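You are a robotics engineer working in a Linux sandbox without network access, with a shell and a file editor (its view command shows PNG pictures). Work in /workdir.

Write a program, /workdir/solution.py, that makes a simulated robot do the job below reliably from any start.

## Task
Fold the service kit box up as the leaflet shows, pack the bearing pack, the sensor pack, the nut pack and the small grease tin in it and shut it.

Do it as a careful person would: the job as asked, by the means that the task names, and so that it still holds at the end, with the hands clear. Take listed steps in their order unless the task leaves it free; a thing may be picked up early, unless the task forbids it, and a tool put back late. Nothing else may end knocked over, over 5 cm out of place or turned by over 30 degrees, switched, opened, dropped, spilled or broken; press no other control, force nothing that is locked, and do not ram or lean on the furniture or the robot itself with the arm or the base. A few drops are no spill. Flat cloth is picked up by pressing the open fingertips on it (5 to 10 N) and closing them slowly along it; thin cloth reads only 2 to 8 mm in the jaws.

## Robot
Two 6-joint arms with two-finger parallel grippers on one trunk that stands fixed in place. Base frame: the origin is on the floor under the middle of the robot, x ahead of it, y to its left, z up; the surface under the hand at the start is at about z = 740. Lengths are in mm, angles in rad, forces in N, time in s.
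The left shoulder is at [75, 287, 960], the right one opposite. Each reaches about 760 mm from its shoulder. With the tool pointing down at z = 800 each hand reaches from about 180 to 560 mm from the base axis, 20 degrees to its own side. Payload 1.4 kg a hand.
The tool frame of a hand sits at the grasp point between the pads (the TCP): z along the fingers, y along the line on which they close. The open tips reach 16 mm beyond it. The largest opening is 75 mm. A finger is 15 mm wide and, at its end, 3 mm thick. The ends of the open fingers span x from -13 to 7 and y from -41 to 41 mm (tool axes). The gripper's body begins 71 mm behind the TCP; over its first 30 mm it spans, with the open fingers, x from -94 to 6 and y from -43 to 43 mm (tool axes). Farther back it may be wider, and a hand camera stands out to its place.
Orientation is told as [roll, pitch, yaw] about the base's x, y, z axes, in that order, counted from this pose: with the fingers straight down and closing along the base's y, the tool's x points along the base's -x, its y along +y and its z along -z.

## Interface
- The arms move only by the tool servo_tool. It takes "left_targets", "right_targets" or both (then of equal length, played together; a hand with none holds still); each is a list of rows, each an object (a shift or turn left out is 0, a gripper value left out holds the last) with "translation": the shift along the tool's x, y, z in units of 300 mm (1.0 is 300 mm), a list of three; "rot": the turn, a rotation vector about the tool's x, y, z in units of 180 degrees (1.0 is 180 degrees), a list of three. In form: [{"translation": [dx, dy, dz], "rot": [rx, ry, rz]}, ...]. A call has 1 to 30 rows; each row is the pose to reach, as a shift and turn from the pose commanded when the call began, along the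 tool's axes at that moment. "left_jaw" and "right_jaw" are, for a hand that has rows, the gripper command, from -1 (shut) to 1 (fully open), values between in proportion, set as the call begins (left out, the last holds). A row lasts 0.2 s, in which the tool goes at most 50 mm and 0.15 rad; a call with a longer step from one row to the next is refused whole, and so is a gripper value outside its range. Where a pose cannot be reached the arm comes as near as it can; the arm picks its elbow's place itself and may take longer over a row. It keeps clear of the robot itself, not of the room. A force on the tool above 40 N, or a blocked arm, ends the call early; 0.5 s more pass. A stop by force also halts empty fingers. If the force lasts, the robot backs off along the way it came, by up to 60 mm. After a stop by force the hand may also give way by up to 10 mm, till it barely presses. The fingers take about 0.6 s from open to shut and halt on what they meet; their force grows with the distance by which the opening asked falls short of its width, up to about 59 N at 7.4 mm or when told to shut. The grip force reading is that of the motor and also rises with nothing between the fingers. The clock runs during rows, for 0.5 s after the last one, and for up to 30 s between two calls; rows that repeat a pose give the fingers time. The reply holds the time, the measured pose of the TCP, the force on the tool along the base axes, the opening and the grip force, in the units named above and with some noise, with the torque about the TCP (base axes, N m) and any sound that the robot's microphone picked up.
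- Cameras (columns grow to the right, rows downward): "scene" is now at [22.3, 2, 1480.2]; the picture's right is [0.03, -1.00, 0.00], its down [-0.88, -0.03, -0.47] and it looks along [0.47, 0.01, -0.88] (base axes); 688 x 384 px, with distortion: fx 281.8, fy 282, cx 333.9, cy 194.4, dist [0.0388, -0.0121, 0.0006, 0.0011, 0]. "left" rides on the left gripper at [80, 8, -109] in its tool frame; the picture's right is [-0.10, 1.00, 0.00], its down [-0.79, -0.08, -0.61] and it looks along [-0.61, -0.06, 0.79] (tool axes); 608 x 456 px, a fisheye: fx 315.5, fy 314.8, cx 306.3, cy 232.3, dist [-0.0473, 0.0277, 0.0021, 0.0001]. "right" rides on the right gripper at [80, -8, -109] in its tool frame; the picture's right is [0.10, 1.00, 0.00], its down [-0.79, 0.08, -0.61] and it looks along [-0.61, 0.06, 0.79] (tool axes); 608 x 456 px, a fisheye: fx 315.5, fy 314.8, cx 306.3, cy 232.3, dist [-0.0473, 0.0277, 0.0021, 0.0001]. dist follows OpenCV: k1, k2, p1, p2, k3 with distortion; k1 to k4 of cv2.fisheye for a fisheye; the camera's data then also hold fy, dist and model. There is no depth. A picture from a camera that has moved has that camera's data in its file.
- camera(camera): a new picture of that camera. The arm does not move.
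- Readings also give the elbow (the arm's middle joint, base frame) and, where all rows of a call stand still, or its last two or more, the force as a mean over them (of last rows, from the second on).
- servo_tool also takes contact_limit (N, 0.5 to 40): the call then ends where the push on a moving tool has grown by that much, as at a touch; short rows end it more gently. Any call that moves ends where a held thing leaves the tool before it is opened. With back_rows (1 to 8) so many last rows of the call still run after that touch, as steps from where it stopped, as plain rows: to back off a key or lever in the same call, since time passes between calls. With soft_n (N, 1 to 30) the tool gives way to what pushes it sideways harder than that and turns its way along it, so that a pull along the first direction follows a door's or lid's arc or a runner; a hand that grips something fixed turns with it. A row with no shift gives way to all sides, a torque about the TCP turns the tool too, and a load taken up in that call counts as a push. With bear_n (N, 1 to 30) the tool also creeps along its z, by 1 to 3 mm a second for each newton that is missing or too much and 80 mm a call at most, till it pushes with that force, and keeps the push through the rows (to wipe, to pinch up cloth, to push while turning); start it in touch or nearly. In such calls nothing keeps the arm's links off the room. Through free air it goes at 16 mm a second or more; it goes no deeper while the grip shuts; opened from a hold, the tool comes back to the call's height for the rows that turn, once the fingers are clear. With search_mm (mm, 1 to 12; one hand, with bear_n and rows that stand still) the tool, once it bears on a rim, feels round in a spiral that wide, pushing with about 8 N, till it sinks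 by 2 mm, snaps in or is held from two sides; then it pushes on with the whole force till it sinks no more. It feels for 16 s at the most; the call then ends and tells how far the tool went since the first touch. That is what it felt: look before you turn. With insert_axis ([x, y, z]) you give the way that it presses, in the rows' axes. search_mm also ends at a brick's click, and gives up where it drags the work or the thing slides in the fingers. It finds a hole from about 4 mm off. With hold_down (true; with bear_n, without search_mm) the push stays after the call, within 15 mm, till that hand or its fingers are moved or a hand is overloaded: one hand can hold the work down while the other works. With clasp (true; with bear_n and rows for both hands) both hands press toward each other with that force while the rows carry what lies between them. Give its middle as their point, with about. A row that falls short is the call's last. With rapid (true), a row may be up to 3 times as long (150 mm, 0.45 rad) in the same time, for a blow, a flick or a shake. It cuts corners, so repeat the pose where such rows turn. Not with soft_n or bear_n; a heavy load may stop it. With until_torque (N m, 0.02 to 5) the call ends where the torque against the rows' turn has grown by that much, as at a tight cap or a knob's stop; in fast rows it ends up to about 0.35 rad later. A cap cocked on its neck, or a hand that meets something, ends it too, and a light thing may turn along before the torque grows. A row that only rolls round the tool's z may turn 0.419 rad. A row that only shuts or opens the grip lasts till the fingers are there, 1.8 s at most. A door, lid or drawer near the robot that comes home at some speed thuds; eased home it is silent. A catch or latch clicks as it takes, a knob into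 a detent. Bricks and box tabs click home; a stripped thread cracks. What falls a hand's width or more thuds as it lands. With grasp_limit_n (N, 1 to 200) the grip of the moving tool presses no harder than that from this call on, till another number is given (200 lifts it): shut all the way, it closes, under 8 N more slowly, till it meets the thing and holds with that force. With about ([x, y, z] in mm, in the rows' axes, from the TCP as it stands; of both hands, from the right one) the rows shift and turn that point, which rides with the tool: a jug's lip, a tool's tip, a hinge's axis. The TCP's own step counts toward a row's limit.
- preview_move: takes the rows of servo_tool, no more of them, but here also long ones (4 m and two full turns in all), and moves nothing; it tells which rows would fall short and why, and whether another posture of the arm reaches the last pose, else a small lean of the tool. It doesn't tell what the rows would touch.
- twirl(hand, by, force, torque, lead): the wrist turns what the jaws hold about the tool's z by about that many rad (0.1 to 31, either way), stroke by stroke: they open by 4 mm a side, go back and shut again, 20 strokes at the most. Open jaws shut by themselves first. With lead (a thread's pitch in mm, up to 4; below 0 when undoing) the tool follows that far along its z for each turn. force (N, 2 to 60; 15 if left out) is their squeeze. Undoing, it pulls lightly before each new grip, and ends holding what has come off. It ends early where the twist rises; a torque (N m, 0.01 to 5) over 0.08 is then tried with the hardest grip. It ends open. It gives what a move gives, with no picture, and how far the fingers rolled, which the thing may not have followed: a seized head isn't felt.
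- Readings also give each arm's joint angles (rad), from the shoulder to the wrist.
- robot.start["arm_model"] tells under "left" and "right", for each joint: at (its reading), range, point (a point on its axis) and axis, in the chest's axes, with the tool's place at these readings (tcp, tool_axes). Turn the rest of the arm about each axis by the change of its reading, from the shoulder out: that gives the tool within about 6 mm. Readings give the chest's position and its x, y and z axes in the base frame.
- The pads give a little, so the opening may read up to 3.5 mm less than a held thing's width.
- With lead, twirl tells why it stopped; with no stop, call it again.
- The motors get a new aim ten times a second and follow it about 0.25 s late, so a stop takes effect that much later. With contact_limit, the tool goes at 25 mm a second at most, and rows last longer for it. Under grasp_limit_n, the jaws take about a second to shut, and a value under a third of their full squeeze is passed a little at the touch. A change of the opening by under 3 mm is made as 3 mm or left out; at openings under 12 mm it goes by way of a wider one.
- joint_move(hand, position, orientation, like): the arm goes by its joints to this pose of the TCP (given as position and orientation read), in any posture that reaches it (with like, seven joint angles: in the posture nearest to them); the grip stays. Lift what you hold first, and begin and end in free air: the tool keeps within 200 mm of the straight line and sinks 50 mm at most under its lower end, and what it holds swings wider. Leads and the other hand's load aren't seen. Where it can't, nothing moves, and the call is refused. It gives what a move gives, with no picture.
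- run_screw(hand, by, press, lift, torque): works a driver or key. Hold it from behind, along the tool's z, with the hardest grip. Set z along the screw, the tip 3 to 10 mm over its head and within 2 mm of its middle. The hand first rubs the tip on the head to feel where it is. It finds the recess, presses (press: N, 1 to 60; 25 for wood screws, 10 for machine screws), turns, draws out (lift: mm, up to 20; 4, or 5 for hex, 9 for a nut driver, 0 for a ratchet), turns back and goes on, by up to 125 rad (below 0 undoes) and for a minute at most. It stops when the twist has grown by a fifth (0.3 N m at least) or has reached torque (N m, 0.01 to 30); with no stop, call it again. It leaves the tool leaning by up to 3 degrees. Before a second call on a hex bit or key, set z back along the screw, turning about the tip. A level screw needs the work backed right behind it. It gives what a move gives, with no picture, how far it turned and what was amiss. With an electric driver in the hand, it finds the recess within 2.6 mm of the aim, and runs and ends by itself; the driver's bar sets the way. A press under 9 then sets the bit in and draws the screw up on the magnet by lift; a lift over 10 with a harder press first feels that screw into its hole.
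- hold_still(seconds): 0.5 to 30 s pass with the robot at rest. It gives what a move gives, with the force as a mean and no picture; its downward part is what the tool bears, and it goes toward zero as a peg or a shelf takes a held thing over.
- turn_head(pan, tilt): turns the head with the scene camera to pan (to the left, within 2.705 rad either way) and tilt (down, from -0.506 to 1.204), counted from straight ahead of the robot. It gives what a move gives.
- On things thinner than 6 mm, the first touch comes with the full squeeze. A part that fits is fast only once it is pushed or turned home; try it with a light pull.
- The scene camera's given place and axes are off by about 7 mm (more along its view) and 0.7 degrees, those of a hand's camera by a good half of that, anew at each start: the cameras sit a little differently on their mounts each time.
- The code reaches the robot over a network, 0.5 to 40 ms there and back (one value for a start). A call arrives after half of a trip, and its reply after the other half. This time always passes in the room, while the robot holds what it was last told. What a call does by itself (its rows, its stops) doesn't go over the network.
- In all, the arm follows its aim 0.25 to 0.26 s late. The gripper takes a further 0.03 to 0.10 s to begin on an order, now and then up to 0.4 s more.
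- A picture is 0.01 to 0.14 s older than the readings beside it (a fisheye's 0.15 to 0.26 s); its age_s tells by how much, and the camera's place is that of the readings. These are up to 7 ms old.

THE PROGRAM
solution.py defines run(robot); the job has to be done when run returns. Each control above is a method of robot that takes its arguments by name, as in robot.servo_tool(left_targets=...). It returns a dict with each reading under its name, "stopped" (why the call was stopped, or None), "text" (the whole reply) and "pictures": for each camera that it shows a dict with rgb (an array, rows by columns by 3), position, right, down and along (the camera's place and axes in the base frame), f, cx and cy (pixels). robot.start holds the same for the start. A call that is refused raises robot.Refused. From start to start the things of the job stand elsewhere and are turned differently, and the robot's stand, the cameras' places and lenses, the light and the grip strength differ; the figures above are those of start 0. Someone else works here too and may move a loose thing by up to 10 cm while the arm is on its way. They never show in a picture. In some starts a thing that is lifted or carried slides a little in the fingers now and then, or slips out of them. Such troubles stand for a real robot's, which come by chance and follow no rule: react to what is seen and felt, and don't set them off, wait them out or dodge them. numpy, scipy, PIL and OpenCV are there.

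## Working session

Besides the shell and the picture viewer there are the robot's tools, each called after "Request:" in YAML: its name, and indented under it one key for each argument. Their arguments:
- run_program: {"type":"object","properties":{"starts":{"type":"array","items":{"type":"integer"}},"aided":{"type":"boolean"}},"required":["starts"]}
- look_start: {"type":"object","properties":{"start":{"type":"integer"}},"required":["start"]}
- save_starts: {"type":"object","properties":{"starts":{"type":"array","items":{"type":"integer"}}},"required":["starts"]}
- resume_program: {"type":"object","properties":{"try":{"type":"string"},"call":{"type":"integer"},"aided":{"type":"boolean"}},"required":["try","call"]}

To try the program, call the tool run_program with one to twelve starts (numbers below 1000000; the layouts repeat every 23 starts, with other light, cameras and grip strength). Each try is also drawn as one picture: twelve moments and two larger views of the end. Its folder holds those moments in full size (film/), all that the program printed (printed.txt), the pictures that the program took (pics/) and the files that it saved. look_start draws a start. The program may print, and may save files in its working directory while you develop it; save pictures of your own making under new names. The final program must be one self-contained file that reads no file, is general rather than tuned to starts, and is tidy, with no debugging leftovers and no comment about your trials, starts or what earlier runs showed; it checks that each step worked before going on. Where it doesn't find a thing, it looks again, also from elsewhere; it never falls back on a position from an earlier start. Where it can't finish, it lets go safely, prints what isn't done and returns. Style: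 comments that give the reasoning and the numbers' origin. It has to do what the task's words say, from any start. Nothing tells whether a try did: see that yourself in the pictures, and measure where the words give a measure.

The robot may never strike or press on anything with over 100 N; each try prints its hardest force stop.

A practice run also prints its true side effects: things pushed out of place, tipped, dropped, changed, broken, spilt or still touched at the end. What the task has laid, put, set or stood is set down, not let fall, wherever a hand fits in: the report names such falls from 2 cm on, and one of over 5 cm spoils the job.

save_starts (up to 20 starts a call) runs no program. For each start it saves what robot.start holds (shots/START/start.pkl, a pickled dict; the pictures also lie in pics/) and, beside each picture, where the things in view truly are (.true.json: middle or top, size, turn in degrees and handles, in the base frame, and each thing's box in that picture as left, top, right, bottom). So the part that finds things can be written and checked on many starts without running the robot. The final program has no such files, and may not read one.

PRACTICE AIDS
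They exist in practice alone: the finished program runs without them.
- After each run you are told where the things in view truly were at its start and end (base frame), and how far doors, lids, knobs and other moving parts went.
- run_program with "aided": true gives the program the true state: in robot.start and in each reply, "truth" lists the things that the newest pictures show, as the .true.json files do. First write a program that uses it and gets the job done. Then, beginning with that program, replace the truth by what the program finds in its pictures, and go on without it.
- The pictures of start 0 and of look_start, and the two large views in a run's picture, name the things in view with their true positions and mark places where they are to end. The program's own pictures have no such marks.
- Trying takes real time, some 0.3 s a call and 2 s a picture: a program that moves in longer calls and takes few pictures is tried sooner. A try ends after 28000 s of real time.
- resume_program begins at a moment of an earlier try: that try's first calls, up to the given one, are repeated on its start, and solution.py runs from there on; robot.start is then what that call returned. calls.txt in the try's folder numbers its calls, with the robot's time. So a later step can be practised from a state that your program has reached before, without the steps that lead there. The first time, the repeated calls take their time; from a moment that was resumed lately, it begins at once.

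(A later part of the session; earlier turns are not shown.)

View /workdir/pics/m1.png

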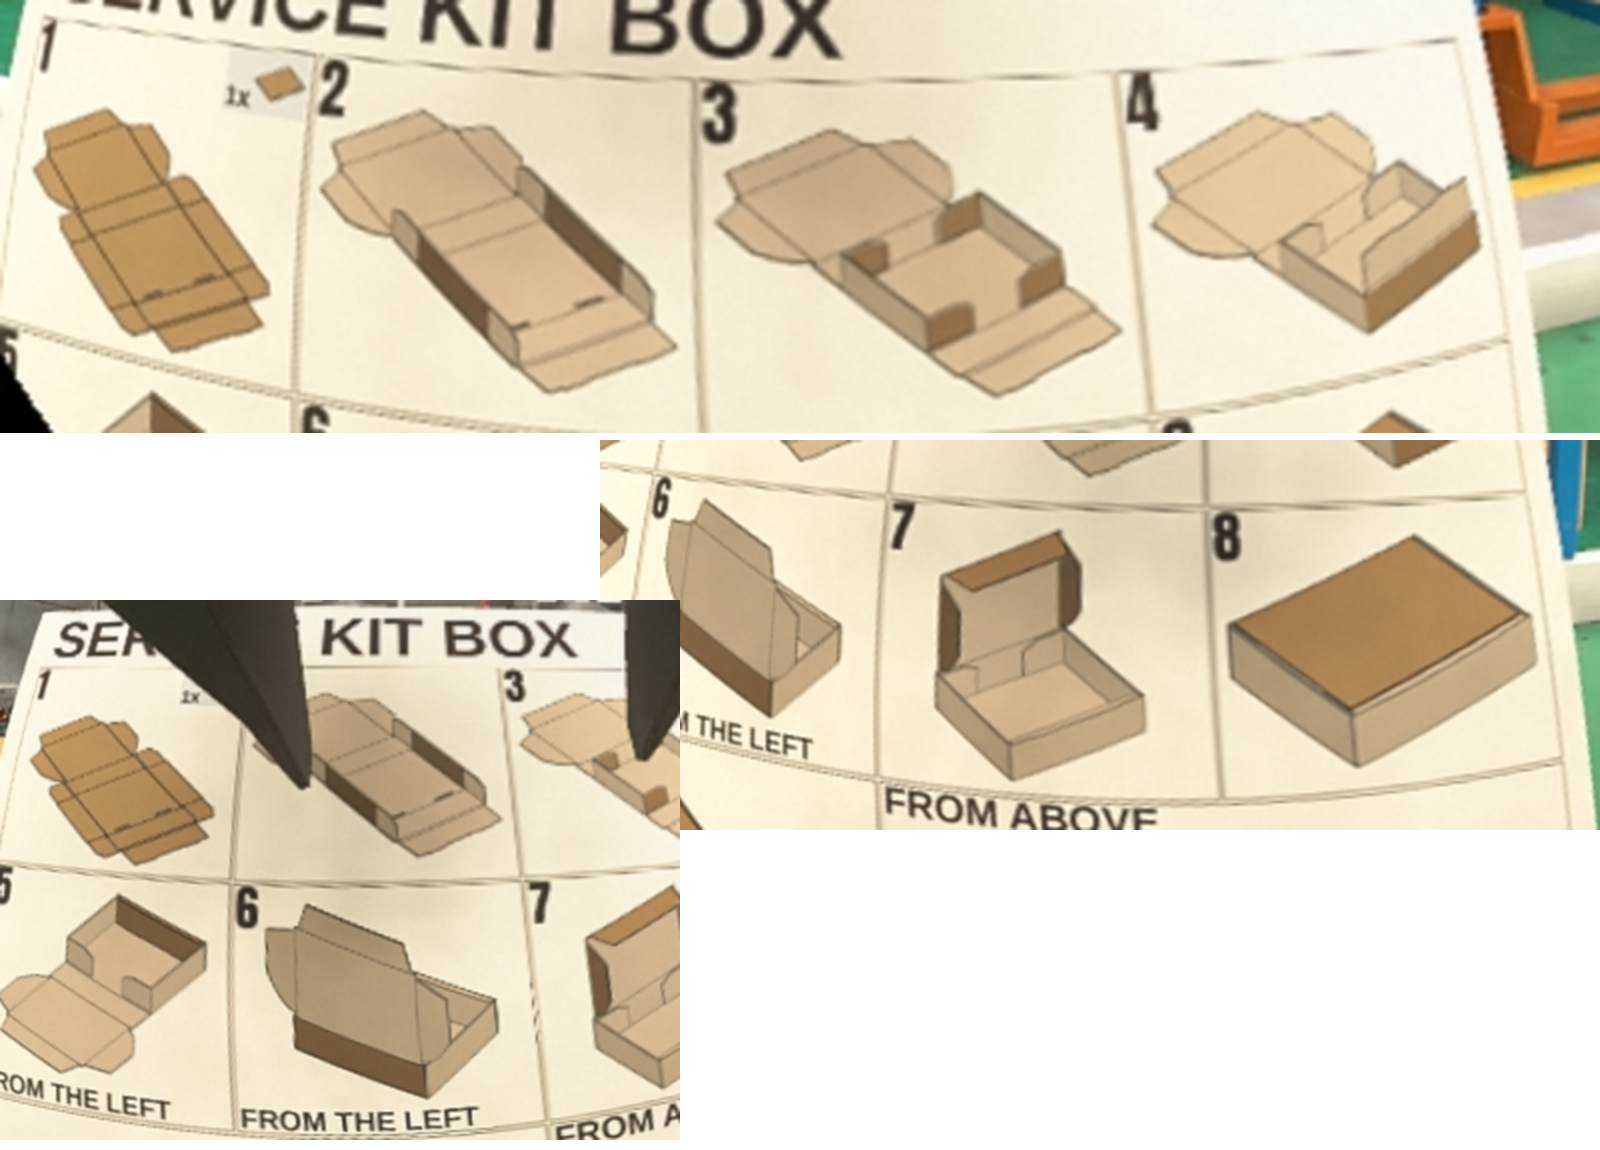

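```bash
cd /workdir; python3 -c "import mujoco" ; python3 -c "import numba"; python3 -c "import matplotlib"; which gcc g++ cc; python3 -c "import cv2,scipy,numpy;print(cv2.__version__,scipy.__version__,numpy.__version__)"; cat > geo_fit.py <<'E'
import json,numpy as np,collections
np.set_printoptions(precision=2,suppress=True)
S=[]
for s in range(23):
    T={}
    for c in ['scene','left','right']:
        for t in json.load(open(f'shots/{s}/pics/000_{c}.true.json'))['things']: T[t['name']]=t
    P={}
    for k,t in T.items():
        if k.startswith('service kit box'):
            for f in('centre','pivot','top'):
                if f in t: P[k[16:]+'.'+f]=np.array(t[f][:2])
            if 'handles' in t: P[k[16:]+'.handle']=np.array(t['handles'][0][:2])
    b=T['service kit box']
    S.append([P,np.array(b['centre'][:2]),np.radians(b['yaw']),T])
R=lambda a:np.array([[np.cos(a),-np.sin(a)],[np.sin(a),np.cos(a)]])
for it in range(10):
    L=collections.defaultdict(list)
    for P,c,a,T in S:
        for k,p in P.items(): L[k].append(R(a).T@(p-c))
    M={k:np.mean(v,0) for k,v in L.items()}
    for s in S:
        P=s[0];A=np.array([M[k] for k in P]);B=np.array(list(P.values()))
        A0=A-A.mean(0);B0=B-B.mean(0)
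        s[2]=np.arctan2((A0[:,0]*B0[:,1]-A0[:,1]*B0[:,0]).sum(),(A0*B0).sum()); s[1]=B.mean(0)-R(s[2])@A.mean(0)
for k in sorted(M): print(k,M[k],np.std(L[k],0),len(L[k]))
json.dump([[*s[1],s[2]] for s in S],open('truth_pose.json','w'))
names=set()
for i,(P,c,a,T) in enumerate(S):
    names|=set(T)
    print(i,np.round(c),round(np.degrees(a),1),{k[:6]:(R(a).T@(np.array(t['centre'][:2])-c)).round().tolist() for k,t in T.items() if not k.startswith('service')}, [(t['yaw'],t['size']) for k,t in T.items() if k=='leaflet'])
print(names)
E
python3 geo_fit.py
```

```text
4.12.0 1.16.1 2.3.5
.centre [ 0.05 -0.  ] [0.24 0.33] 23
back wall.centre [  0.04 102.33] [0.21 0.3 ] 23
back wall.pivot [-0.05 76.68] [0.28 0.3 ] 23
front wall.centre [   0.19 -102.33] [0.24 0.28] 22
front wall.pivot [  0.13 -76.58] [0.3 0.3] 22
inner wall.centre [  -0.  -159.6] [0.28 0.22] 22
inner wall.handle [   0.08 -176.71] [0.22 0.27] 22
inner wall.pivot [   0.16 -134.37] [0.25 0.24] 22
inside.top [0.08 1.72] [0.29 0.26] 23
left back ear.centre [-116.87  101.65] [0.27 0.23] 23
left back ear.handle [-106.89  123.64] [0.2  0.23] 23
left back ear.pivot [-117.74   73.09] [0.28 0.31] 23
left front ear.centre [-117.02 -102.65] [0.25 0.27] 22
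left front ear.handle [-106.78 -125.26] [0.26 0.25] 22
left front ear.pivot [-117.59  -73.16] [0.3  0.27] 22
left lid wing.centre [-106.47  202.4 ] [0.3  0.31] 18
left lid wing.handle [-121.97  214.41] [0.27 0.21] 18
left lid wing.pivot [-87.03 199.22] [0.29 0.25] 18
left side.centre [-117.17    0.07] [0.26 0.24] 23
left side.pivot [-91.53  -0.02] [0.22 0.3 ] 23
lid flap.centre [ -0.14 292.03] [0.13 0.15] 3
lid flap.handle [  0.05 305.54] [0.1  0.25] 3
lid flap.pivot [ -0.11 270.37] [0.18 0.25] 3
lid.centre [ -0.05 199.03] [0.3  0.19] 8
lid.pivot [  0.17 127.37] [0.2  0.28] 8
right back ear.centre [117.05 101.7 ] [0.38 0.21] 6
right back ear.handle [113.09 123.74] [0.21 0.17] 6
right back ear.pivot [117.7   73.05] [0.15 0.37] 6
right front ear.centre [ 116.96 -102.5 ] [0.26 0.27] 16
right front ear.handle [ 112.76 -125.18] [0.24 0.21] 16
right front ear.pivot [117.86 -73.4 ] [0.27 0.23] 16
right lid wing.centre [106.57 202.85] [0. 0.] 1
right lid wing.handle [121.64 214.8 ] [0. 0.] 1
right lid wing.pivot [ 86.58 199.6 ] [0. 0.] 1
right side.centre [117.22   0.11] [0.31 0.25] 21
right side.pivot [91.55  0.13] [0.25 0.24] 21
wall top.centre [   0.06 -131.08] [0.22 0.25] 22
wall top.pivot [   0.06 -127.55] [0.26 0.26] 22
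0 [415. 151.] 14.4 {'bearin': [-180.0, -265.0], 'sensor': [-138.0, -470.0], 'nut pa': [105.0, -256.0], 'small ': [-28.0, -350.0]} []
1 [389.  69.] -2.7 {'bearin': [48.0, -326.0], 'sensor': [143.0, -205.0], 'nut pa': [-116.0, -300.0], 'small ': [-98.0, -227.0]} []
2 [472. 182.] -31.6 {'bearin': [322.0, -208.0], 'sensor': [225.0, -380.0], 'nut pa': [88.0, -269.0], 'small ': [165.0, -220.0]} []
3 [486. 263.] -24.2 {'bearin': [304.0, -272.0], 'sensor': [259.0, -396.0], 'nut pa': [195.0, -206.0], 'small ': [261.0, -122.0]} []
4 [428. 188.] 12.7 {'bearin': [-74.0, -234.0], 'sensor': [-134.0, -376.0], 'nut pa': [35.0, -359.0], 'small ': [-206.0, -142.0]} []
5 [427. 171.] -10.2 {'bearin': [147.0, -409.0], 'sensor': [31.0, -270.0], 'nut pa': [191.0, -230.0], 'small ': [-6.0, -461.0]} []
6 [352. 119.] -23.1 {'bearin': [133.0, -393.0], 'sensor': [297.0, -304.0], 'nut pa': [246.0, -124.0], 'small ': [179.0, -280.0]} []
7 [471. 299.] 150.6 {'bearin': [-119.0, 326.0], 'sensor': [-308.0, 398.0], 'nut pa': [-385.0, 176.0], 'small ': [-249.0, 261.0]} []
8 [390. 287.] 14.6 {'bearin': [62.0, -411.0], 'sensor': [-38.0, -259.0], 'nut pa': [-188.0, -321.0], 'small ': [-200.0, -154.0]} []
9 [445. 126.] 9.5 {'bearin': [-130.0, -352.0], 'sensor': [-27.0, -336.0], 'nut pa': [77.0, -317.0], 'small ': [114.0, -470.0]} []
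10 [504. 282.] 2.0 {'bearin': [7.0, -292.0], 'sensor': [-8.0, -462.0], 'nut pa': [-126.0, -423.0], 'small ': [-82.0, -351.0]} []
11 [329. 133.] 4.9 {'bearin': [78.0, -259.0], 'sensor': [213.0, -190.0], 'nut pa': [153.0, -425.0], 'small ': [-92.0, -323.0]} []
12 [426. 206.] 10.2 {'bearin': [-172.0, -323.0], 'sensor': [-79.0, -452.0], 'nut pa': [11.0, -323.0], 'small ': [-204.0, -439.0]} []
13 [494. 169.] 6.1 {'bearin': [67.0, -375.0], 'sensor': [-36.0, -387.0], 'nut pa': [71.0, -290.0], 'small ': [-126.0, -249.0]} []
14 [474. 154.] 19.0 {'bearin': [-41.0, -435.0], 'sensor': [-49.0, -279.0], 'nut pa': [55.0, -277.0], 'small ': [-227.0, -275.0]} []
15 [555. 146.] 37.2 {'bearin': [-115.0, -249.0], 'sensor': [-178.0, -184.0], 'nut pa': [-261.0, -136.0], 'small ': [-394.0, -212.0]} []
16 [425. 211.] -13.5 {'bearin': [129.0, -193.0], 'sensor': [44.0, -249.0], 'nut pa': [53.0, -318.0], 'small ': [340.0, -208.0]} []
17 [366. 372.] 33.5 {'bearin': [-269.0, -478.0], 'sensor': [-273.0, -271.0], 'nut pa': [-151.0, -256.0], 'small ': [-338.0, -386.0]} []
18 [402. 145.] -35.6 {'bearin': [167.0, -159.0], 'sensor': [53.0, -232.0], 'nut pa': [126.0, -270.0], 'small ': [296.0, -180.0]} []
19 [447. 259.] 2.7 {'bearin': [-99.0, -334.0], 'sensor': [-156.0, -224.0], 'nut pa': [66.0, -304.0], 'small ': [-81.0, -485.0]} []
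20 [485. 268.] 31.8 {'bearin': [-326.0, -373.0], 'sensor': [-95.0, -404.0], 'nut pa': [-231.0, -162.0], 'small ': [-171.0, -358.0]} []
21 [475. 178.] 24.0 {'bearin': [-136.0, -286.0], 'sensor': [-171.0, -182.0], 'nut pa': [4.0, -354.0], 'small ': [-261.0, -401.0]} []
22 [494. 104.] 33.0 {'bearin': [-156.0, -165.0], 'sensor': [-320.0, -318.0], 'nut pa': [-246.0, -214.0], 'small ': [-395.0, -208.0]} []
{'service kit box left side', 'service kit box right front ear', 'sensor pack', 'service kit box right lid wing', 'service kit box inside', 'service kit box left back ear', 'service kit box right back ear', 'service kit box front wall', 'bearing pack', 'service kit box right side', 'service kit box lid flap', 'small grease tin', 'service kit box left front ear', 'service kit box wall top', 'nut pack', 'service kit box lid', 'service kit box left lid wing', 'service kit box', 'service kit box back wall', 'service kit box inner wall'}Traceback (most recent call last):
  File "<string>", line 1, in <module>
    import numba
ModuleNotFoundError: No module named 'numba'
Traceback (most recent call last):
  File "<string>", line 1, in <module>
    import matplotlib
ModuleNotFoundError: No module named 'matplotlib'
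which: no gcc in (/usr/local/sbin:/usr/local/bin:/usr/sbin:/usr/bin:/sbin:/bin)
which: no g++ in (/usr/local/sbin:/usr/local/bin:/usr/sbin:/usr/bin:/sbin:/bin)
which: no cc in (/usr/local/sbin:/usr/local/bin:/usr/sbin:/usr/bin:/sbin:/bin)
```

```bash
cd /workdir; python3 -c "import mujoco; print(mujoco.__version__)"; mkdir -p dev; cat > dev/util.py <<'E'
import json,glob,numpy as np,cv2,pickle
from PIL import Image
from scipy.spatial.transform import Rotation as Rot
np.set_printoptions(precision=2,suppress=True,linewidth=170)
def load(f):
    d=json.load(open(f[:-4]+'.json')); d['rgb']=np.array(Image.open(f).convert('RGB'))
    for k in('position','right','down','along','dist'): d[k]=np.array(d[k],float)
    return d
def pose(p):
    R=np.stack([p['right'],p['down'],p['along']],1); U,_,V=np.linalg.svd(R)
    T=np.eye(4);T[:3,:3]=U@V;T[:3,3]=p['position'];return T
def proj(p,T,X):
    c=(X-T[:3,3])@T[:3,:3]; d=p['dist']
    if p['model']=='fisheye':
        r=np.hypot(c[...,0],c[...,1])+1e-9; th=np.arctan2(r,c[...,2]); t2=th*th
        k=th*(1+t2*(d[0]+t2*(d[1]+t2*(d[2]+t2*d[3]))))/r
        return np.stack([p['cx']+p['f']*k*c[...,0],p['cy']+p['fy']*k*c[...,1]],-1)
    x=c[...,0]/c[...,2];y=c[...,1]/c[...,2];r2=x*x+y*y;k=1+r2*(d[0]+r2*(d[1]+r2*d[4]))
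    return np.stack([p['cx']+p['f']*(x*k+2*d[2]*x*y+d[3]*(r2+2*x*x)),p['cy']+p['fy']*(y*k+d[2]*(r2+2*y*y)+2*d[3]*x*y)],-1)
def boxT(x,y,a,z=740):
    T=np.eye(4);T[:3,:3]=Rot.from_euler('z',a).as_matrix();T[:3,3]=x,y,z;return T
def topview(p,T,B,z=3,s=2,xr=(-170,170),yr=(-220,350)):
    xs=np.arange(xr[1],xr[0],-1/s);ys=np.arange(yr[1],yr[0],-1/s)
    X,Y=np.meshgrid(xs,ys,indexing='ij');P=np.stack([X,Y,0*X+z],-1)@B[:3,:3].T+B[:3,3]
    uv=proj(p,T,P).astype(np.float32)
    return cv2.remap(p['rgb'],uv[...,0],uv[...,1],cv2.INTER_CUBIC)
def montage(ims,n,out):
    ims=[Image.fromarray(i) if isinstance(i,np.ndarray) else i for i in ims]
    w=max(i.width for i in ims);h=max(i.height for i in ims)
    M=Image.new('RGB',(w*n,h*((len(ims)+n-1)//n)))
    for i,im in enumerate(ims): M.paste(im,(w*(i%n),h*(i//n)))
    M.save(out)
E
cd dev; python3 -c "
from util import *
tp=json.load(open('../truth_pose.json'))
B=boxT(*tp[0])
fs=sorted(glob.glob('../runs/005_start0/pics/*_left.png'))[-5:]+['../runs/004_start0/pics/004_scene.png']
print(fs)
montage([topview(load(f),pose(load(f)),B,s=1.5) for f in fs],2,'../pics/m1.png')
"
```

```text
3.10.0
['../runs/005_start0/pics/032_left.png', '../runs/005_start0/pics/035_left.png', '../runs/005_start0/pics/039_left.png', '../runs/005_start0/pics/042_left.png', '../runs/005_start0/pics/046_left.png', '../runs/004_start0/pics/004_scene.png']
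```

View /workdir/pics/m1.png

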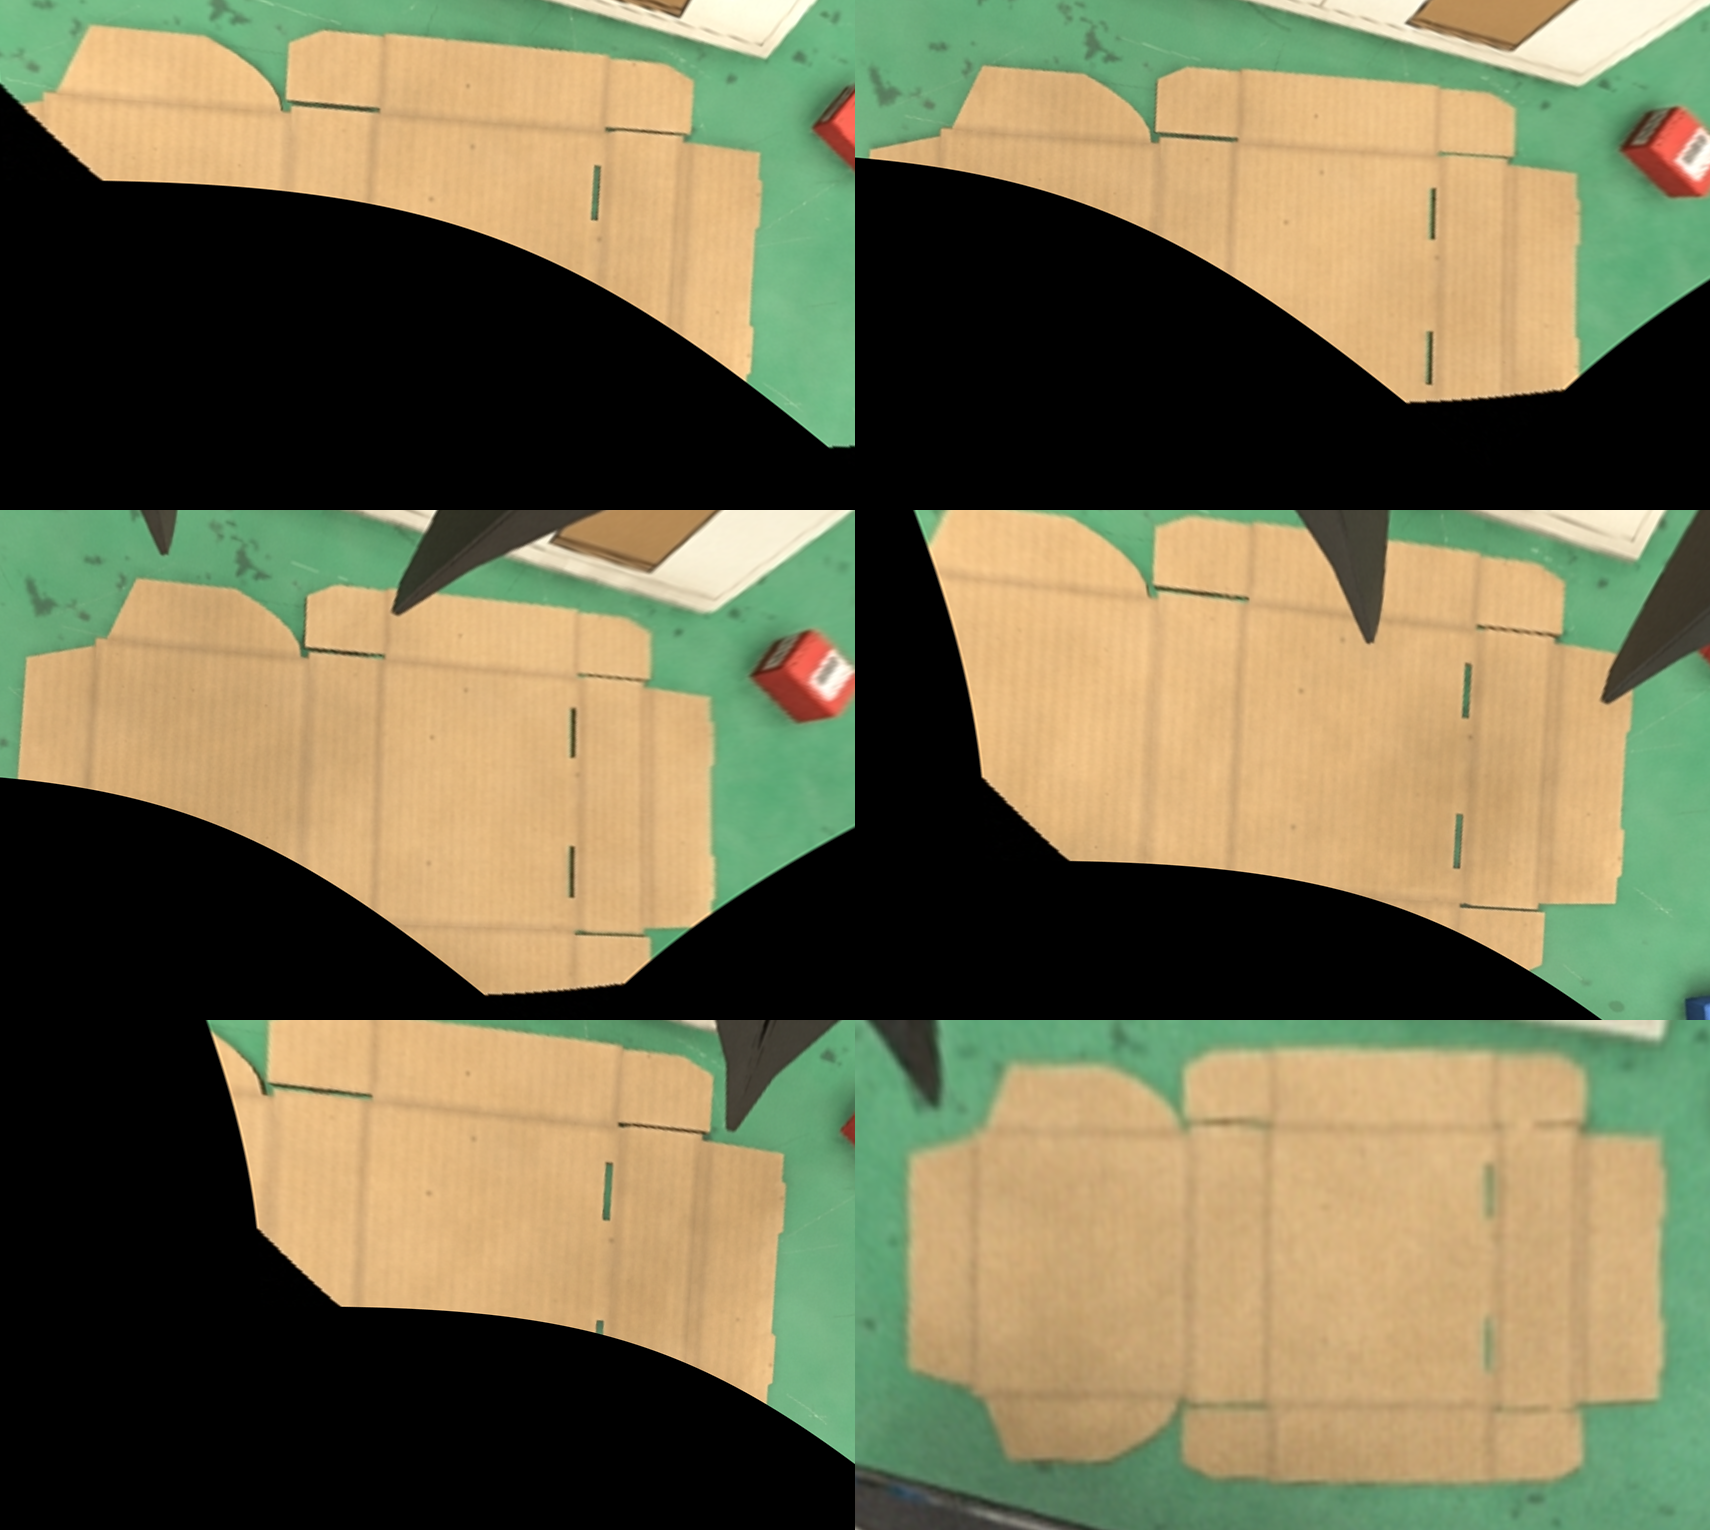

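```bash
cd /workdir/dev; python3 -c "
from util import *
np.set_printoptions(precision=4)
for s in (0,5,9):
  d=pickle.load(open(f'../shots/{s}/start.pkl','rb'))
  for h in('left','right'):
    m=d['arm_model'][h]
    pts=np.array(m['point']);ax=np.array(m['axis']);T=np.eye(4);T[:3,3]=m['tcp'];T[:3,:3]=np.array(m['tool_axes']).T
    for j in range(7):
        if j==2: continue
        R=Rot.from_rotvec(-ax[j]/np.linalg.norm(ax[j])*(m['at'][j]-[0,0,0,np.pi/2,0,np.pi/2,0][j])).as_matrix();p=pts[j].copy()
        pts[j+1:]=(pts[j+1:]-p)@R.T+p; ax[j+1:]=ax[j+1:]@R.T; T[:3,3]=R@(T[:3,3]-p)+p;T[:3,:3]=R@T[:3,:3]
    if s==0: print(h,pts.round(1).tolist(),ax.round(3).tolist())
    print(T[:3].round(3).tolist())
    p=d['pictures'][h];C=pose(p);W=np.eye(4);W[:3,3]=d[h+'_position'];W[:3,:3]=Rot.from_euler('xyz',d[h+'_orientation']).as_matrix()@np.diag([-1,1,-1])
    print('  cam',(np.linalg.inv(W)@C)[:3].round(3).tolist(),p['f'],p['cx'],p['cy'],p['dist'])
"
```

```text
left [[60.0, 300.0, -40.9], [80.0, 300.0, 0.0], [80.0, 300.0, 0.0], [80.0, 300.0, 264.0], [325.0, 300.0, 324.0], [398.9, 300.0, 363.5], [434.2, 300.1, 324.0]] [[0.0, 0.0, -1.0], [-0.0, 1.0, 0.0], [0.0, 0.0, 0.0], [-0.0, 1.0, -0.0], [-0.0, 1.0, -0.0], [-0.0, -0.0, 1.0], [-1.0, -0.0, -0.0]]
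[[0.0, -0.0, 1.0, 565.236], [-0.0, 1.0, 0.0, 300.101], [-1.0, -0.0, 0.0, 280.007]]
  cam [[-0.096, -0.788, -0.608, 79.71], [0.995, -0.076, -0.059, 8.143], [0.0, -0.611, 0.792, -109.004]] 315.5 306.3 232.3 [-0.0473  0.0277  0.0021  0.0001]
right [[60.0, -300.0, -40.9], [80.0, -300.0, 0.0], [80.0, -300.0, 0.0], [80.0, -300.0, 263.9], [325.0, -300.0, 323.9], [398.9, -300.0, 363.5], [434.3, -300.0, 324.0]] [[0.0, 0.0, 1.0], [-0.0, 1.0, 0.0], [0.0, 0.0, 0.0], [-0.0, 1.0, -0.0], [-0.0, 1.0, -0.0], [-0.0, -0.0, -1.0], [1.0, 0.0, -0.0]]
[[-0.0, -0.0, 1.0, 565.269], [0.0, 1.0, 0.0, -300.028], [-1.0, 0.0, -0.0, 279.973]]
  cam [[0.098, -0.787, -0.609, 80.3], [0.995, 0.077, 0.06, -7.558], [0.0, -0.612, 0.791, -108.339]] 315.5 306.3 232.3 [-0.0473  0.0277  0.0021  0.0001]
[[0.0, -0.0, 1.0, 565.281], [-0.0, 1.0, 0.0, 300.082], [-1.0, -0.0, 0.0, 279.954]]
  cam [[-0.098, -0.786, -0.61, 79.754], [0.995, -0.077, -0.06, 8.236], [0.0, -0.613, 0.79, -109.183]] 315.5 306.3 232.3 [-0.0473  0.0277  0.0021  0.0001]
[[-0.0, -0.0, 1.0, 565.275], [-0.0, 1.0, 0.0, -299.982], [-1.0, -0.0, -0.0, 280.028]]
  cam [[0.096, -0.787, -0.61, 80.2], [0.995, 0.076, 0.059, -7.44], [0.0, -0.612, 0.791, -108.655]] 315.5 306.3 232.3 [-0.0473  0.0277  0.0021  0.0001]
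[[0.0, 0.0, 1.0, 565.348], [0.0, 1.0, -0.0, 300.058], [-1.0, -0.0, -0.0, 280.038]]
  cam [[-0.097, -0.787, -0.609, 79.835], [0.995, -0.077, -0.059, 7.756], [-0.001, -0.612, 0.791, -109.117]] 315.5 306.3 232.3 [-0.0473  0.0277  0.0021  0.0001]
[[-0.0, 0.0, 1.0, 565.314], [-0.0, 1.0, -0.0, -299.976], [-1.0, -0.0, -0.0, 279.948]]
  cam [[0.097, -0.787, -0.61, 80.209], [0.995, 0.076, 0.059, -7.537], [-0.0, -0.613, 0.79, -108.579]] 315.5 306.3 232.3 [-0.0473  0.0277  0.0021  0.0001]
```

```bash
cd /workdir/dev; cat > kin.py <<'E'
import numpy as np
import cv2
from scipy.spatial.transform import Rotation as Rot
HANDS = ("left", "right")
DOWN = np.diag([-1.0, 1.0, -1.0])
SIGN = {"left": -1.0, "right": 1.0}
Q_LOW = np.array([-2.583, -1.536, 0.035, -1.536, 0.035, -2.059])
Q_HIGH = np.array([3.019, 2.059, 3.054, 1.536, 3.107, 2.059])

def unit(v):
    v = np.asarray(v, float)
    return v / np.linalg.norm(v)
def rotation(vector):
    return cv2.Rodrigues(np.asarray(vector, float))[0]
def rotvec(R):
    return Rot.from_matrix(R).as_rotvec()
def rx(a):
    c, s = np.cos(a), np.sin(a)
    return np.array([[1, 0, 0], [0, c, -s], [0, s, c]])
def ry(a):
    c, s = np.cos(a), np.sin(a)
    return np.array([[c, 0, s], [0, 1, 0], [-s, 0, c]])
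def rz(a):
    c, s = np.cos(a), np.sin(a)
    return np.array([[c, -s, 0], [s, c, 0], [0, 0, 1]])
def frame(p=(0, 0, 0), R=None):
    T = np.eye(4)
    T[:3, 3] = p
    if R is not None:
        T[:3, :3] = R
    return T
def inverse(T):
    return frame(-T[:3, :3].T @ T[:3, 3], T[:3, :3].T)
def apply(T, points):
    return np.asarray(points, float) @ T[:3, :3].T + T[:3, 3]
def blend(A, B, s):
    return frame(A[:3, 3] + s * (B[:3, 3] - A[:3, 3]), A[:3, :3] @ rotation(s * rotvec(A[:3, :3].T @ B[:3, :3])))
TOOL = np.array([[0.0, 0, 1], [0, 1, 0], [-1, 0, 0]])
def links(hand, q):
    s = SIGN[hand]
    T1 = frame((60, -300 * s, 960), rz(s * q[0]))
    T2 = T1 @ frame((20, 0, 0), ry(q[1]))
    T3 = T2 @ frame((0, 0, 264), ry(q[2] - np.pi / 2))
    T4 = T3 @ frame((245, 0, 60), ry(q[3]))
    T5 = T4 @ frame((73.9, 0, 0), rz(-s * (q[4] - np.pi / 2)))
    T6 = T5 @ frame((0, 0, 0), rx(s * q[5]))
    return T1, T2, T3, T4, T5, T6, T6 @ frame((166.4, 0, -44), TOOL)
def fk(hand, q):
    return links(hand, q)[-1]
def ik(hand, T):
    """joint angles and margin (rad; negative = not reachable)"""
    s = SIGN[hand]
    R = T[:3, :3]
    w = T[:3, 3] - 166.4 * R[:, 2] - 44 * R[:, 0] - (60, -300 * s, 960)
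    a1 = np.arctan2(w[1], w[0])
    M = rz(-a1) @ R @ TOOL.T
    a5 = np.arcsin(np.clip(M[1, 0], -1, 1))
    phi = np.arctan2(-M[2, 0], M[0, 0])
    a6 = np.arctan2(-M[1, 2], M[1, 1])
    r, z = np.hypot(w[0], w[1]) - 20 - 73.9 * np.cos(phi), w[2] + 73.9 * np.sin(phi)
    fore, d = np.hypot(245, 60), np.hypot(r, z)
    bend = np.arccos(np.clip((d * d - 264 ** 2 - fore ** 2) / (2 * 264 * fore), -1, 1))
    a2 = np.arctan2(r, z) - np.arctan2(fore * np.sin(bend), 264 + fore * np.cos(bend))
    a3 = bend + np.arctan2(60, 245)
    q = np.array([s * a1, a2, a3, (phi - a2 - a3 + 1.5 * np.pi) % (2 * np.pi) - np.pi, np.pi / 2 - s * a5, s * a6])
    return q, min((q - Q_LOW).min(), (Q_HIGH - q).min(), (264 + fore - 5 - d) / 100)
def tool_axes(z, x):
    z = unit(z); x = unit(np.asarray(x, float) - z * np.dot(x, z))
    return np.stack([x, np.cross(z, x), z], 1)
E
cat > t.py <<'E'
from util import *
from kin import *
for s in (0,5):
  d=pickle.load(open(f'../shots/{s}/start.pkl','rb'))
  for h in HANDS:
    q=np.delete(d[h+'_joint angles'],2);T=fk(h,q);print(T[:3,3],d[h+'_position'],ik(h,T),q)
T=frame([618.8, 170.9, 1040.7],Rot.from_euler('xyz',[-0.009, -0.904, 0.005]).as_matrix()@DOWN);print(ik('left',T),[0.274, 0.595,  1.03, 0.63, 1.782, 0.176])
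E
python3 t.py
cat > exp_cal.py <<'E'
import pickle
def run(robot):
    s=robot.start
    def rd(r,h): return frame(r[h+'_position'],Rot.from_euler('xyz',r[h+'_orientation']).as_matrix()@DOWN)
    cmd={h:rd(s,h) for h in HANDS}
    box=[t for t in s['truth'] if t['name']=='service kit box'][0]
    log=[]
    def mv(h,T,**k):
        q0=ik(h,cmd[h])[0];q1=ik(h,T)[0]
        n=int(max(np.linalg.norm(T[:3,3]-cmd[h][:3,3])/30,np.abs(q1-q0).sum()/0.13))+1
        P=[fk(h,q0+(q1-q0)*(i+1)/n) for i in range(n)]
        if min(p[2,3] for p in P)<785: return None
        P+=[T]
        while P:
            I=inverse(cmd[h]);rows=[dict(translation=list((I@p)[:3,3]/300),rot=list(rotvec((I@p)[:3,:3])/np.pi)) for p in P[:30]]
            r=robot.servo_tool(**{h+'_targets':rows},**k)
            cmd[h]=P[:30][-1];P=P[30:]
            if r['stopped'] or [k for k in r if 'reach' in k]: print(r['text']); cmd[h]=rd(r,h); return None
        return r
    park={'left':frame([250,480,950],DOWN),'right':frame([250,-450,950],DOWN)}
    rng=np.random.default_rng(1)
    for h in HANDS: mv(h,park[h])
    robot.turn_head(pan=0.2,tilt=1.05)
    r=robot.camera(camera='scene');log.append(('scene',None,r))
    for h in HANDS:
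        n=0
        while n<16:
            p=np.array(box['centre'])+[rng.uniform(-100,60),rng.uniform(-150,150),rng.uniform(60,170)]
            z=rotation(np.r_[rng.normal(size=2)*0.45,0])@[0,0,-1];a=rng.uniform(0,6.3)
            T=frame(p,tool_axes(z,[np.cos(a),np.sin(a),0]))
            if ik(h,T)[1]<0.12 or z[2]>-0.6 or z[0]<-0.3: continue
            c=apply(T,[80,0,-109]);d=T[:3,:3]@[-0.4,0,0.9];hit=c+d*(740-c[2])/d[2]
            if d[2]>-0.5 or np.linalg.norm(hit[:2]-box['centre'][:2])>110: continue
            r=mv(h,T,**{h+'_jaw':1.0 if n%2 else -1.0})
            if r is None: continue
            r=robot.camera(camera=h);log.append((h,T,r));n+=1
            print(h,T[:3,3].round(),(rd(r,h)[:3,3]-T[:3,3]).round(1),(np.delete(r[h+'_joint angles'],2)-ik(h,T)[0]).round(3) ) if h+'_position' in r else print(r.keys())
        mv(h,park[h])
    pickle.dump(log,open('log.pkl','wb'))
E
sed -i 's/r=robot.camera(camera=h);log.append((h,T,r));n+=1/r=dict(r);r["pictures"]=robot.camera(camera=h)["pictures"];log.append((h,T,r));n+=1/' exp_cal.py
cat kin.py exp_cal.py > ../solution.py
```

```text
[257.15  85.9  993.93] [257.4, 85.9, 993.8] (array([0.72, 0.19, 1.56, 1.39, 1.56, 0.72]), np.float64(0.14500000000000002)) [0.72 0.2  1.56 1.39 1.56 0.72]
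[ 300.4  -146.67  996.89] [300.4, -146.4, 997.0] (array([0.49, 0.19, 1.54, 1.4 , 1.57, 0.49]), np.float64(0.13599999999999968)) [0.49 0.19 1.54 1.4  1.57 0.49]
[310.94 118.41 951.82] [311.0, 118.5, 951.6] (array([0.55, 0.29, 1.61, 1.24, 1.57, 0.55]), np.float64(0.29200000000000026)) [0.55 0.29 1.61 1.24 1.57 0.55]
[ 344.23 -192.57  951.02] [344.2, -192.7, 951.2] (array([0.31, 0.28, 1.62, 1.24, 1.57, 0.31]), np.float64(0.2950000000000004)) [0.31 0.28 1.62 1.24 1.57 0.31]
(array([0.27, 0.59, 1.03, 0.63, 1.78, 0.18]), np.float64(0.3506382661735319)) [0.274, 0.595, 1.03, 0.63, 1.782, 0.176]
```

Request:
run_program:
  starts: [1]
  aided: true

```text
start 1: the program ran to its end; ended at 220 s after 85 calls; force stops 0; side effects: none; picture: runs/006_start1/film.png
truly, at the start (base frame, mm): service kit box middle [389.0, 69.0, 741.0], turned -3.0 degrees; bearing pack middle [422.0, -259.0, 749.0], turned 171.0 degrees; service kit box inside top [389.0, 71.0, 743.0], turned -3.0 degrees; sensor pack middle [522.0, -142.0, 749.0], turned 13.0 degrees; nut pack middle [259.0, -225.0, 749.0], turned 166.0 degrees; small grease tin middle [281.0, -153.0, 749.0], turned -7.0 degrees; service kit box left side middle [272.0, 75.0, 741.0], turned to 0.0 degrees (shut 90.0, open 0.0); service kit box left front ear middle [267.0, -28.0, 741.0], turned to -0.0 degrees (shut 90.0, open 0.0); service kit box left back ear middle [277.0, 176.0, 741.0], turned to 0.0 degrees (shut 90.0, open 0.0); service kit box front wall middle [384.0, -33.0, 741.0], turned to -0.0 degrees (shut 90.0, open 0.0); service kit box wall top middle [383.0, -62.0, 741.0], turned to -0.0 degrees (shut 90.0, open 0.0); service kit box back wall middle [394.0, 171.0, 741.0],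 turned to -0.0 degrees (shut 90.0, open 0.0); service kit box inner wall middle [382.0, -90.0, 741.0], turned to -0.0 degrees (shut 90.0, open 0.0); service kit box left lid wing middle [292.0, 276.0, 741.0], turned to 0.0 degrees (shut 90.0, open 0.0); service kit box right side middle [506.0, 64.0, 741.0], turned to 0.0 degrees (shut 90.0, open 0.0); service kit box right front ear middle [501.0, -39.0, 741.0], turned to -0.0 degrees (shut 90.0, open 0.0)
truly, at the end (base frame, mm): service kit box middle [389.0, 69.0, 741.0], turned -3.0 degrees; bearing pack middle [422.0, -259.0, 749.0], turned 171.0 degrees; service kit box inside top [389.0, 71.0, 743.0], turned -3.0 degrees; sensor pack middle [522.0, -142.0, 749.0], turned 13.0 degrees; nut pack middle [259.0, -225.0, 749.0], turned 166.0 degrees; small grease tin middle [281.0, -153.0, 749.0], turned -7.0 degrees; service kit box lid flap middle [403.0, 361.0, 741.0], turned to 0.0 degrees (shut 90.0, open 0.0); service kit box left lid wing middle [292.0, 276.0, 741.0], turned to 0.0 degrees (shut 90.0, open 0.0); service kit box lid middle [399.0, 268.0, 741.0], turned to 0.0 degrees (shut 90.0, open 0.0); service kit box left back ear middle [277.0, 176.0, 741.0], turned to 0.0 degrees (shut 90.0, open 0.0); service kit box right lid wing middle [505.0, 266.0, 741.0], turned to 0.0 degrees (shut 90.0, open 0.0); service kit box back wall middle [394.0, 171.0, 741.0], turned to -0.0 degrees (shut 90.0, open 0.0); service kit box inner wall middle [382.0, -90.0, 741.0], turned to -0.0 degrees (shut 90.0, open 0.0); service kit box wall top middle [383.0, -62.0, 741.0], turned to -0.0 degrees (shut 90.0, open 0.0)
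truly, parts that move: service kit box left side turns from 90 (shut) to 0 (open) degrees: 0 at the start, 0 to 0 on the way, 0 at the end; service kit box left front ear turns from 90 (shut) to 0 (open) degrees: -0 at the start, -0 to -0 on the way, -0 at the end; service kit box left back ear turns from 90 (shut) to 0 (open) degrees: 0 at the start, 0 to 0 on the way, 0 at the end; service kit box front wall turns from 90 (shut) to 0 (open) degrees: -0 at the start, -0 to -0 on the way, -0 at the end; service kit box wall top turns from 90 (shut) to 0 (open) degrees: -0 at the start, -0 to -0 on the way, -0 at the end; service kit box back wall turns from 90 (shut) to 0 (open) degrees: -0 at the start, -0 to -0 on the way, -0 at the end; service kit box inner wall turns from 90 (shut) to 0 (open) degrees: -0 at the start, -0 to -0 on the way, -0 at the end; service kit box left lid wing turns from 90 (shut) to 0 (open) degrees: 0 at the start, 0 to 0 on the way, 0 at the end
rm can: row 12 (row 12: the arm would meet the robot's body; short by 4.0 mm and 0.035 rad)
right_position: [250.1, -450.1, 948.8]
right_orientation: [-0.002, 0.007, 0.0]
right_contact_force: [1.1, 0.2, 0.5]
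right_torque: [-0.02, 0.01, 0.02]
right_opening: 75.0
right_gripper_force: 0.1
right_joint angles: [-0.567, 0.035, 0.0, 1.915, 1.197, 1.576, -0.567]
right_elbow: [85.0, -315.9, 1223.9]
left joints allow a turn about the tool's z of: [0.0, -2.094]
chest position: [0.2, 0.0, 960.1]
chest axes: [[1.0, 0.0, 0.0], [0.0, 1.0, 0.0], [0.0, 0.0, 1.0]]
head pan, tilt: [0.199, 1.049]
left [393.  94. 808.] [-1.9  0.5 -1.4] [ 0.003 -0.004  0.014 -0.013  0.002 -0.008]
left [350. 122. 823.] [-0.2  0.1  0.8] [ 0.003 -0.01   0.006 -0.004  0.009 -0.011]
left [338.  73. 830.] [-0.7  2.3 -0.8] [-0.004 -0.007  0.012 -0.009 -0.003 -0.004]
left [333.  45. 853.] [-1.3  0.4  2.6] [ 0.005 -0.011  0.004  0.002  0.008 -0.006]
left [428. -22. 812.] [0.7 1.2 5.4] [-0.004 -0.015  0.008 -0.001 -0.005 -0.012]
left [339.  27. 862.] [1.  2.2 0.4] [-0.002 -0.001  0.     0.003  0.006  0.   ]
left [350. -10. 805.] [ 0.8 -0.2  4.5] [-0.003 -0.016  0.006  0.002 -0.005 -0.014]
right [348.   8. 844.] [0.2 0.8 3.4] [-0.001 -0.001 -0.013  0.015 -0.004  0.006]
right [435. -37. 908.] [-1.9 -0.8 -1.8] [ 0.004 -0.007  0.02  -0.011  0.006  0.007]
right [407.  21. 805.] [ 0.4 -0.9  0.7] [-0.003 -0.004  0.003 -0.001 -0.004 -0.006]
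right [306.  75. 829.] [-0.7 -0.2 -4.5] [-0.     0.011 -0.007  0.007 -0.007  0.009]
right [379. -17. 836.] [-1.1  1.8 -0.4] [ 0.006  0.003 -0.007  0.008  0.001 -0.006]
right [346.  44. 842.] [-2.2 -0.5  1.7] [ 0.005 -0.011  0.011 -0.002  0.004  0.006]
right [296.  63. 821.] [-0.7  0.4 -0.7] [ 0.001  0.005 -0.006  0.005 -0.003 -0.001]
right [310.  31. 848.] [ 0.  -0.1 -2.6] [-0.003  0.009 -0.005  0.004 -0.008  0.005]
right [382.  81. 847.] [-0.7 -1.   0.5] [ 0.003 -0.007  0.01  -0.003  0.007 -0.003]
right [439. -20. 816.] [-2.2  1.2 -2.3] [ 0.004  0.01  -0.009  0.01  -0.003 -0.   ]
right [342.  60. 910.] [-1.2 -1.  -2.2] [ 0.     0.003  0.003  0.003 -0.002  0.005]
right [301.  75. 804.] [-1.6  0.7  1. ] [ 0.005 -0.008  0.009 -0.007  0.003 -0.001]
right [342.  75. 888.] [-1.2  1.   0.9] [ 0.002 -0.002  0.003 -0.002 -0.004 -0.005]
right [371.  24. 882.] [-1.7  0.6 -3.2] [ 0.004  0.006 -0.001  0.001  0.005 -0.004]
right [448.  -4. 862.] [-1.4 -1.9 -4.1] [-0.004  0.005  0.003  0.002 -0.006  0.003]
right [412. -45. 863.] [-1.1  0.9  1.8] [ 0.005 -0.006  0.001  0.001  0.003 -0.005]
```

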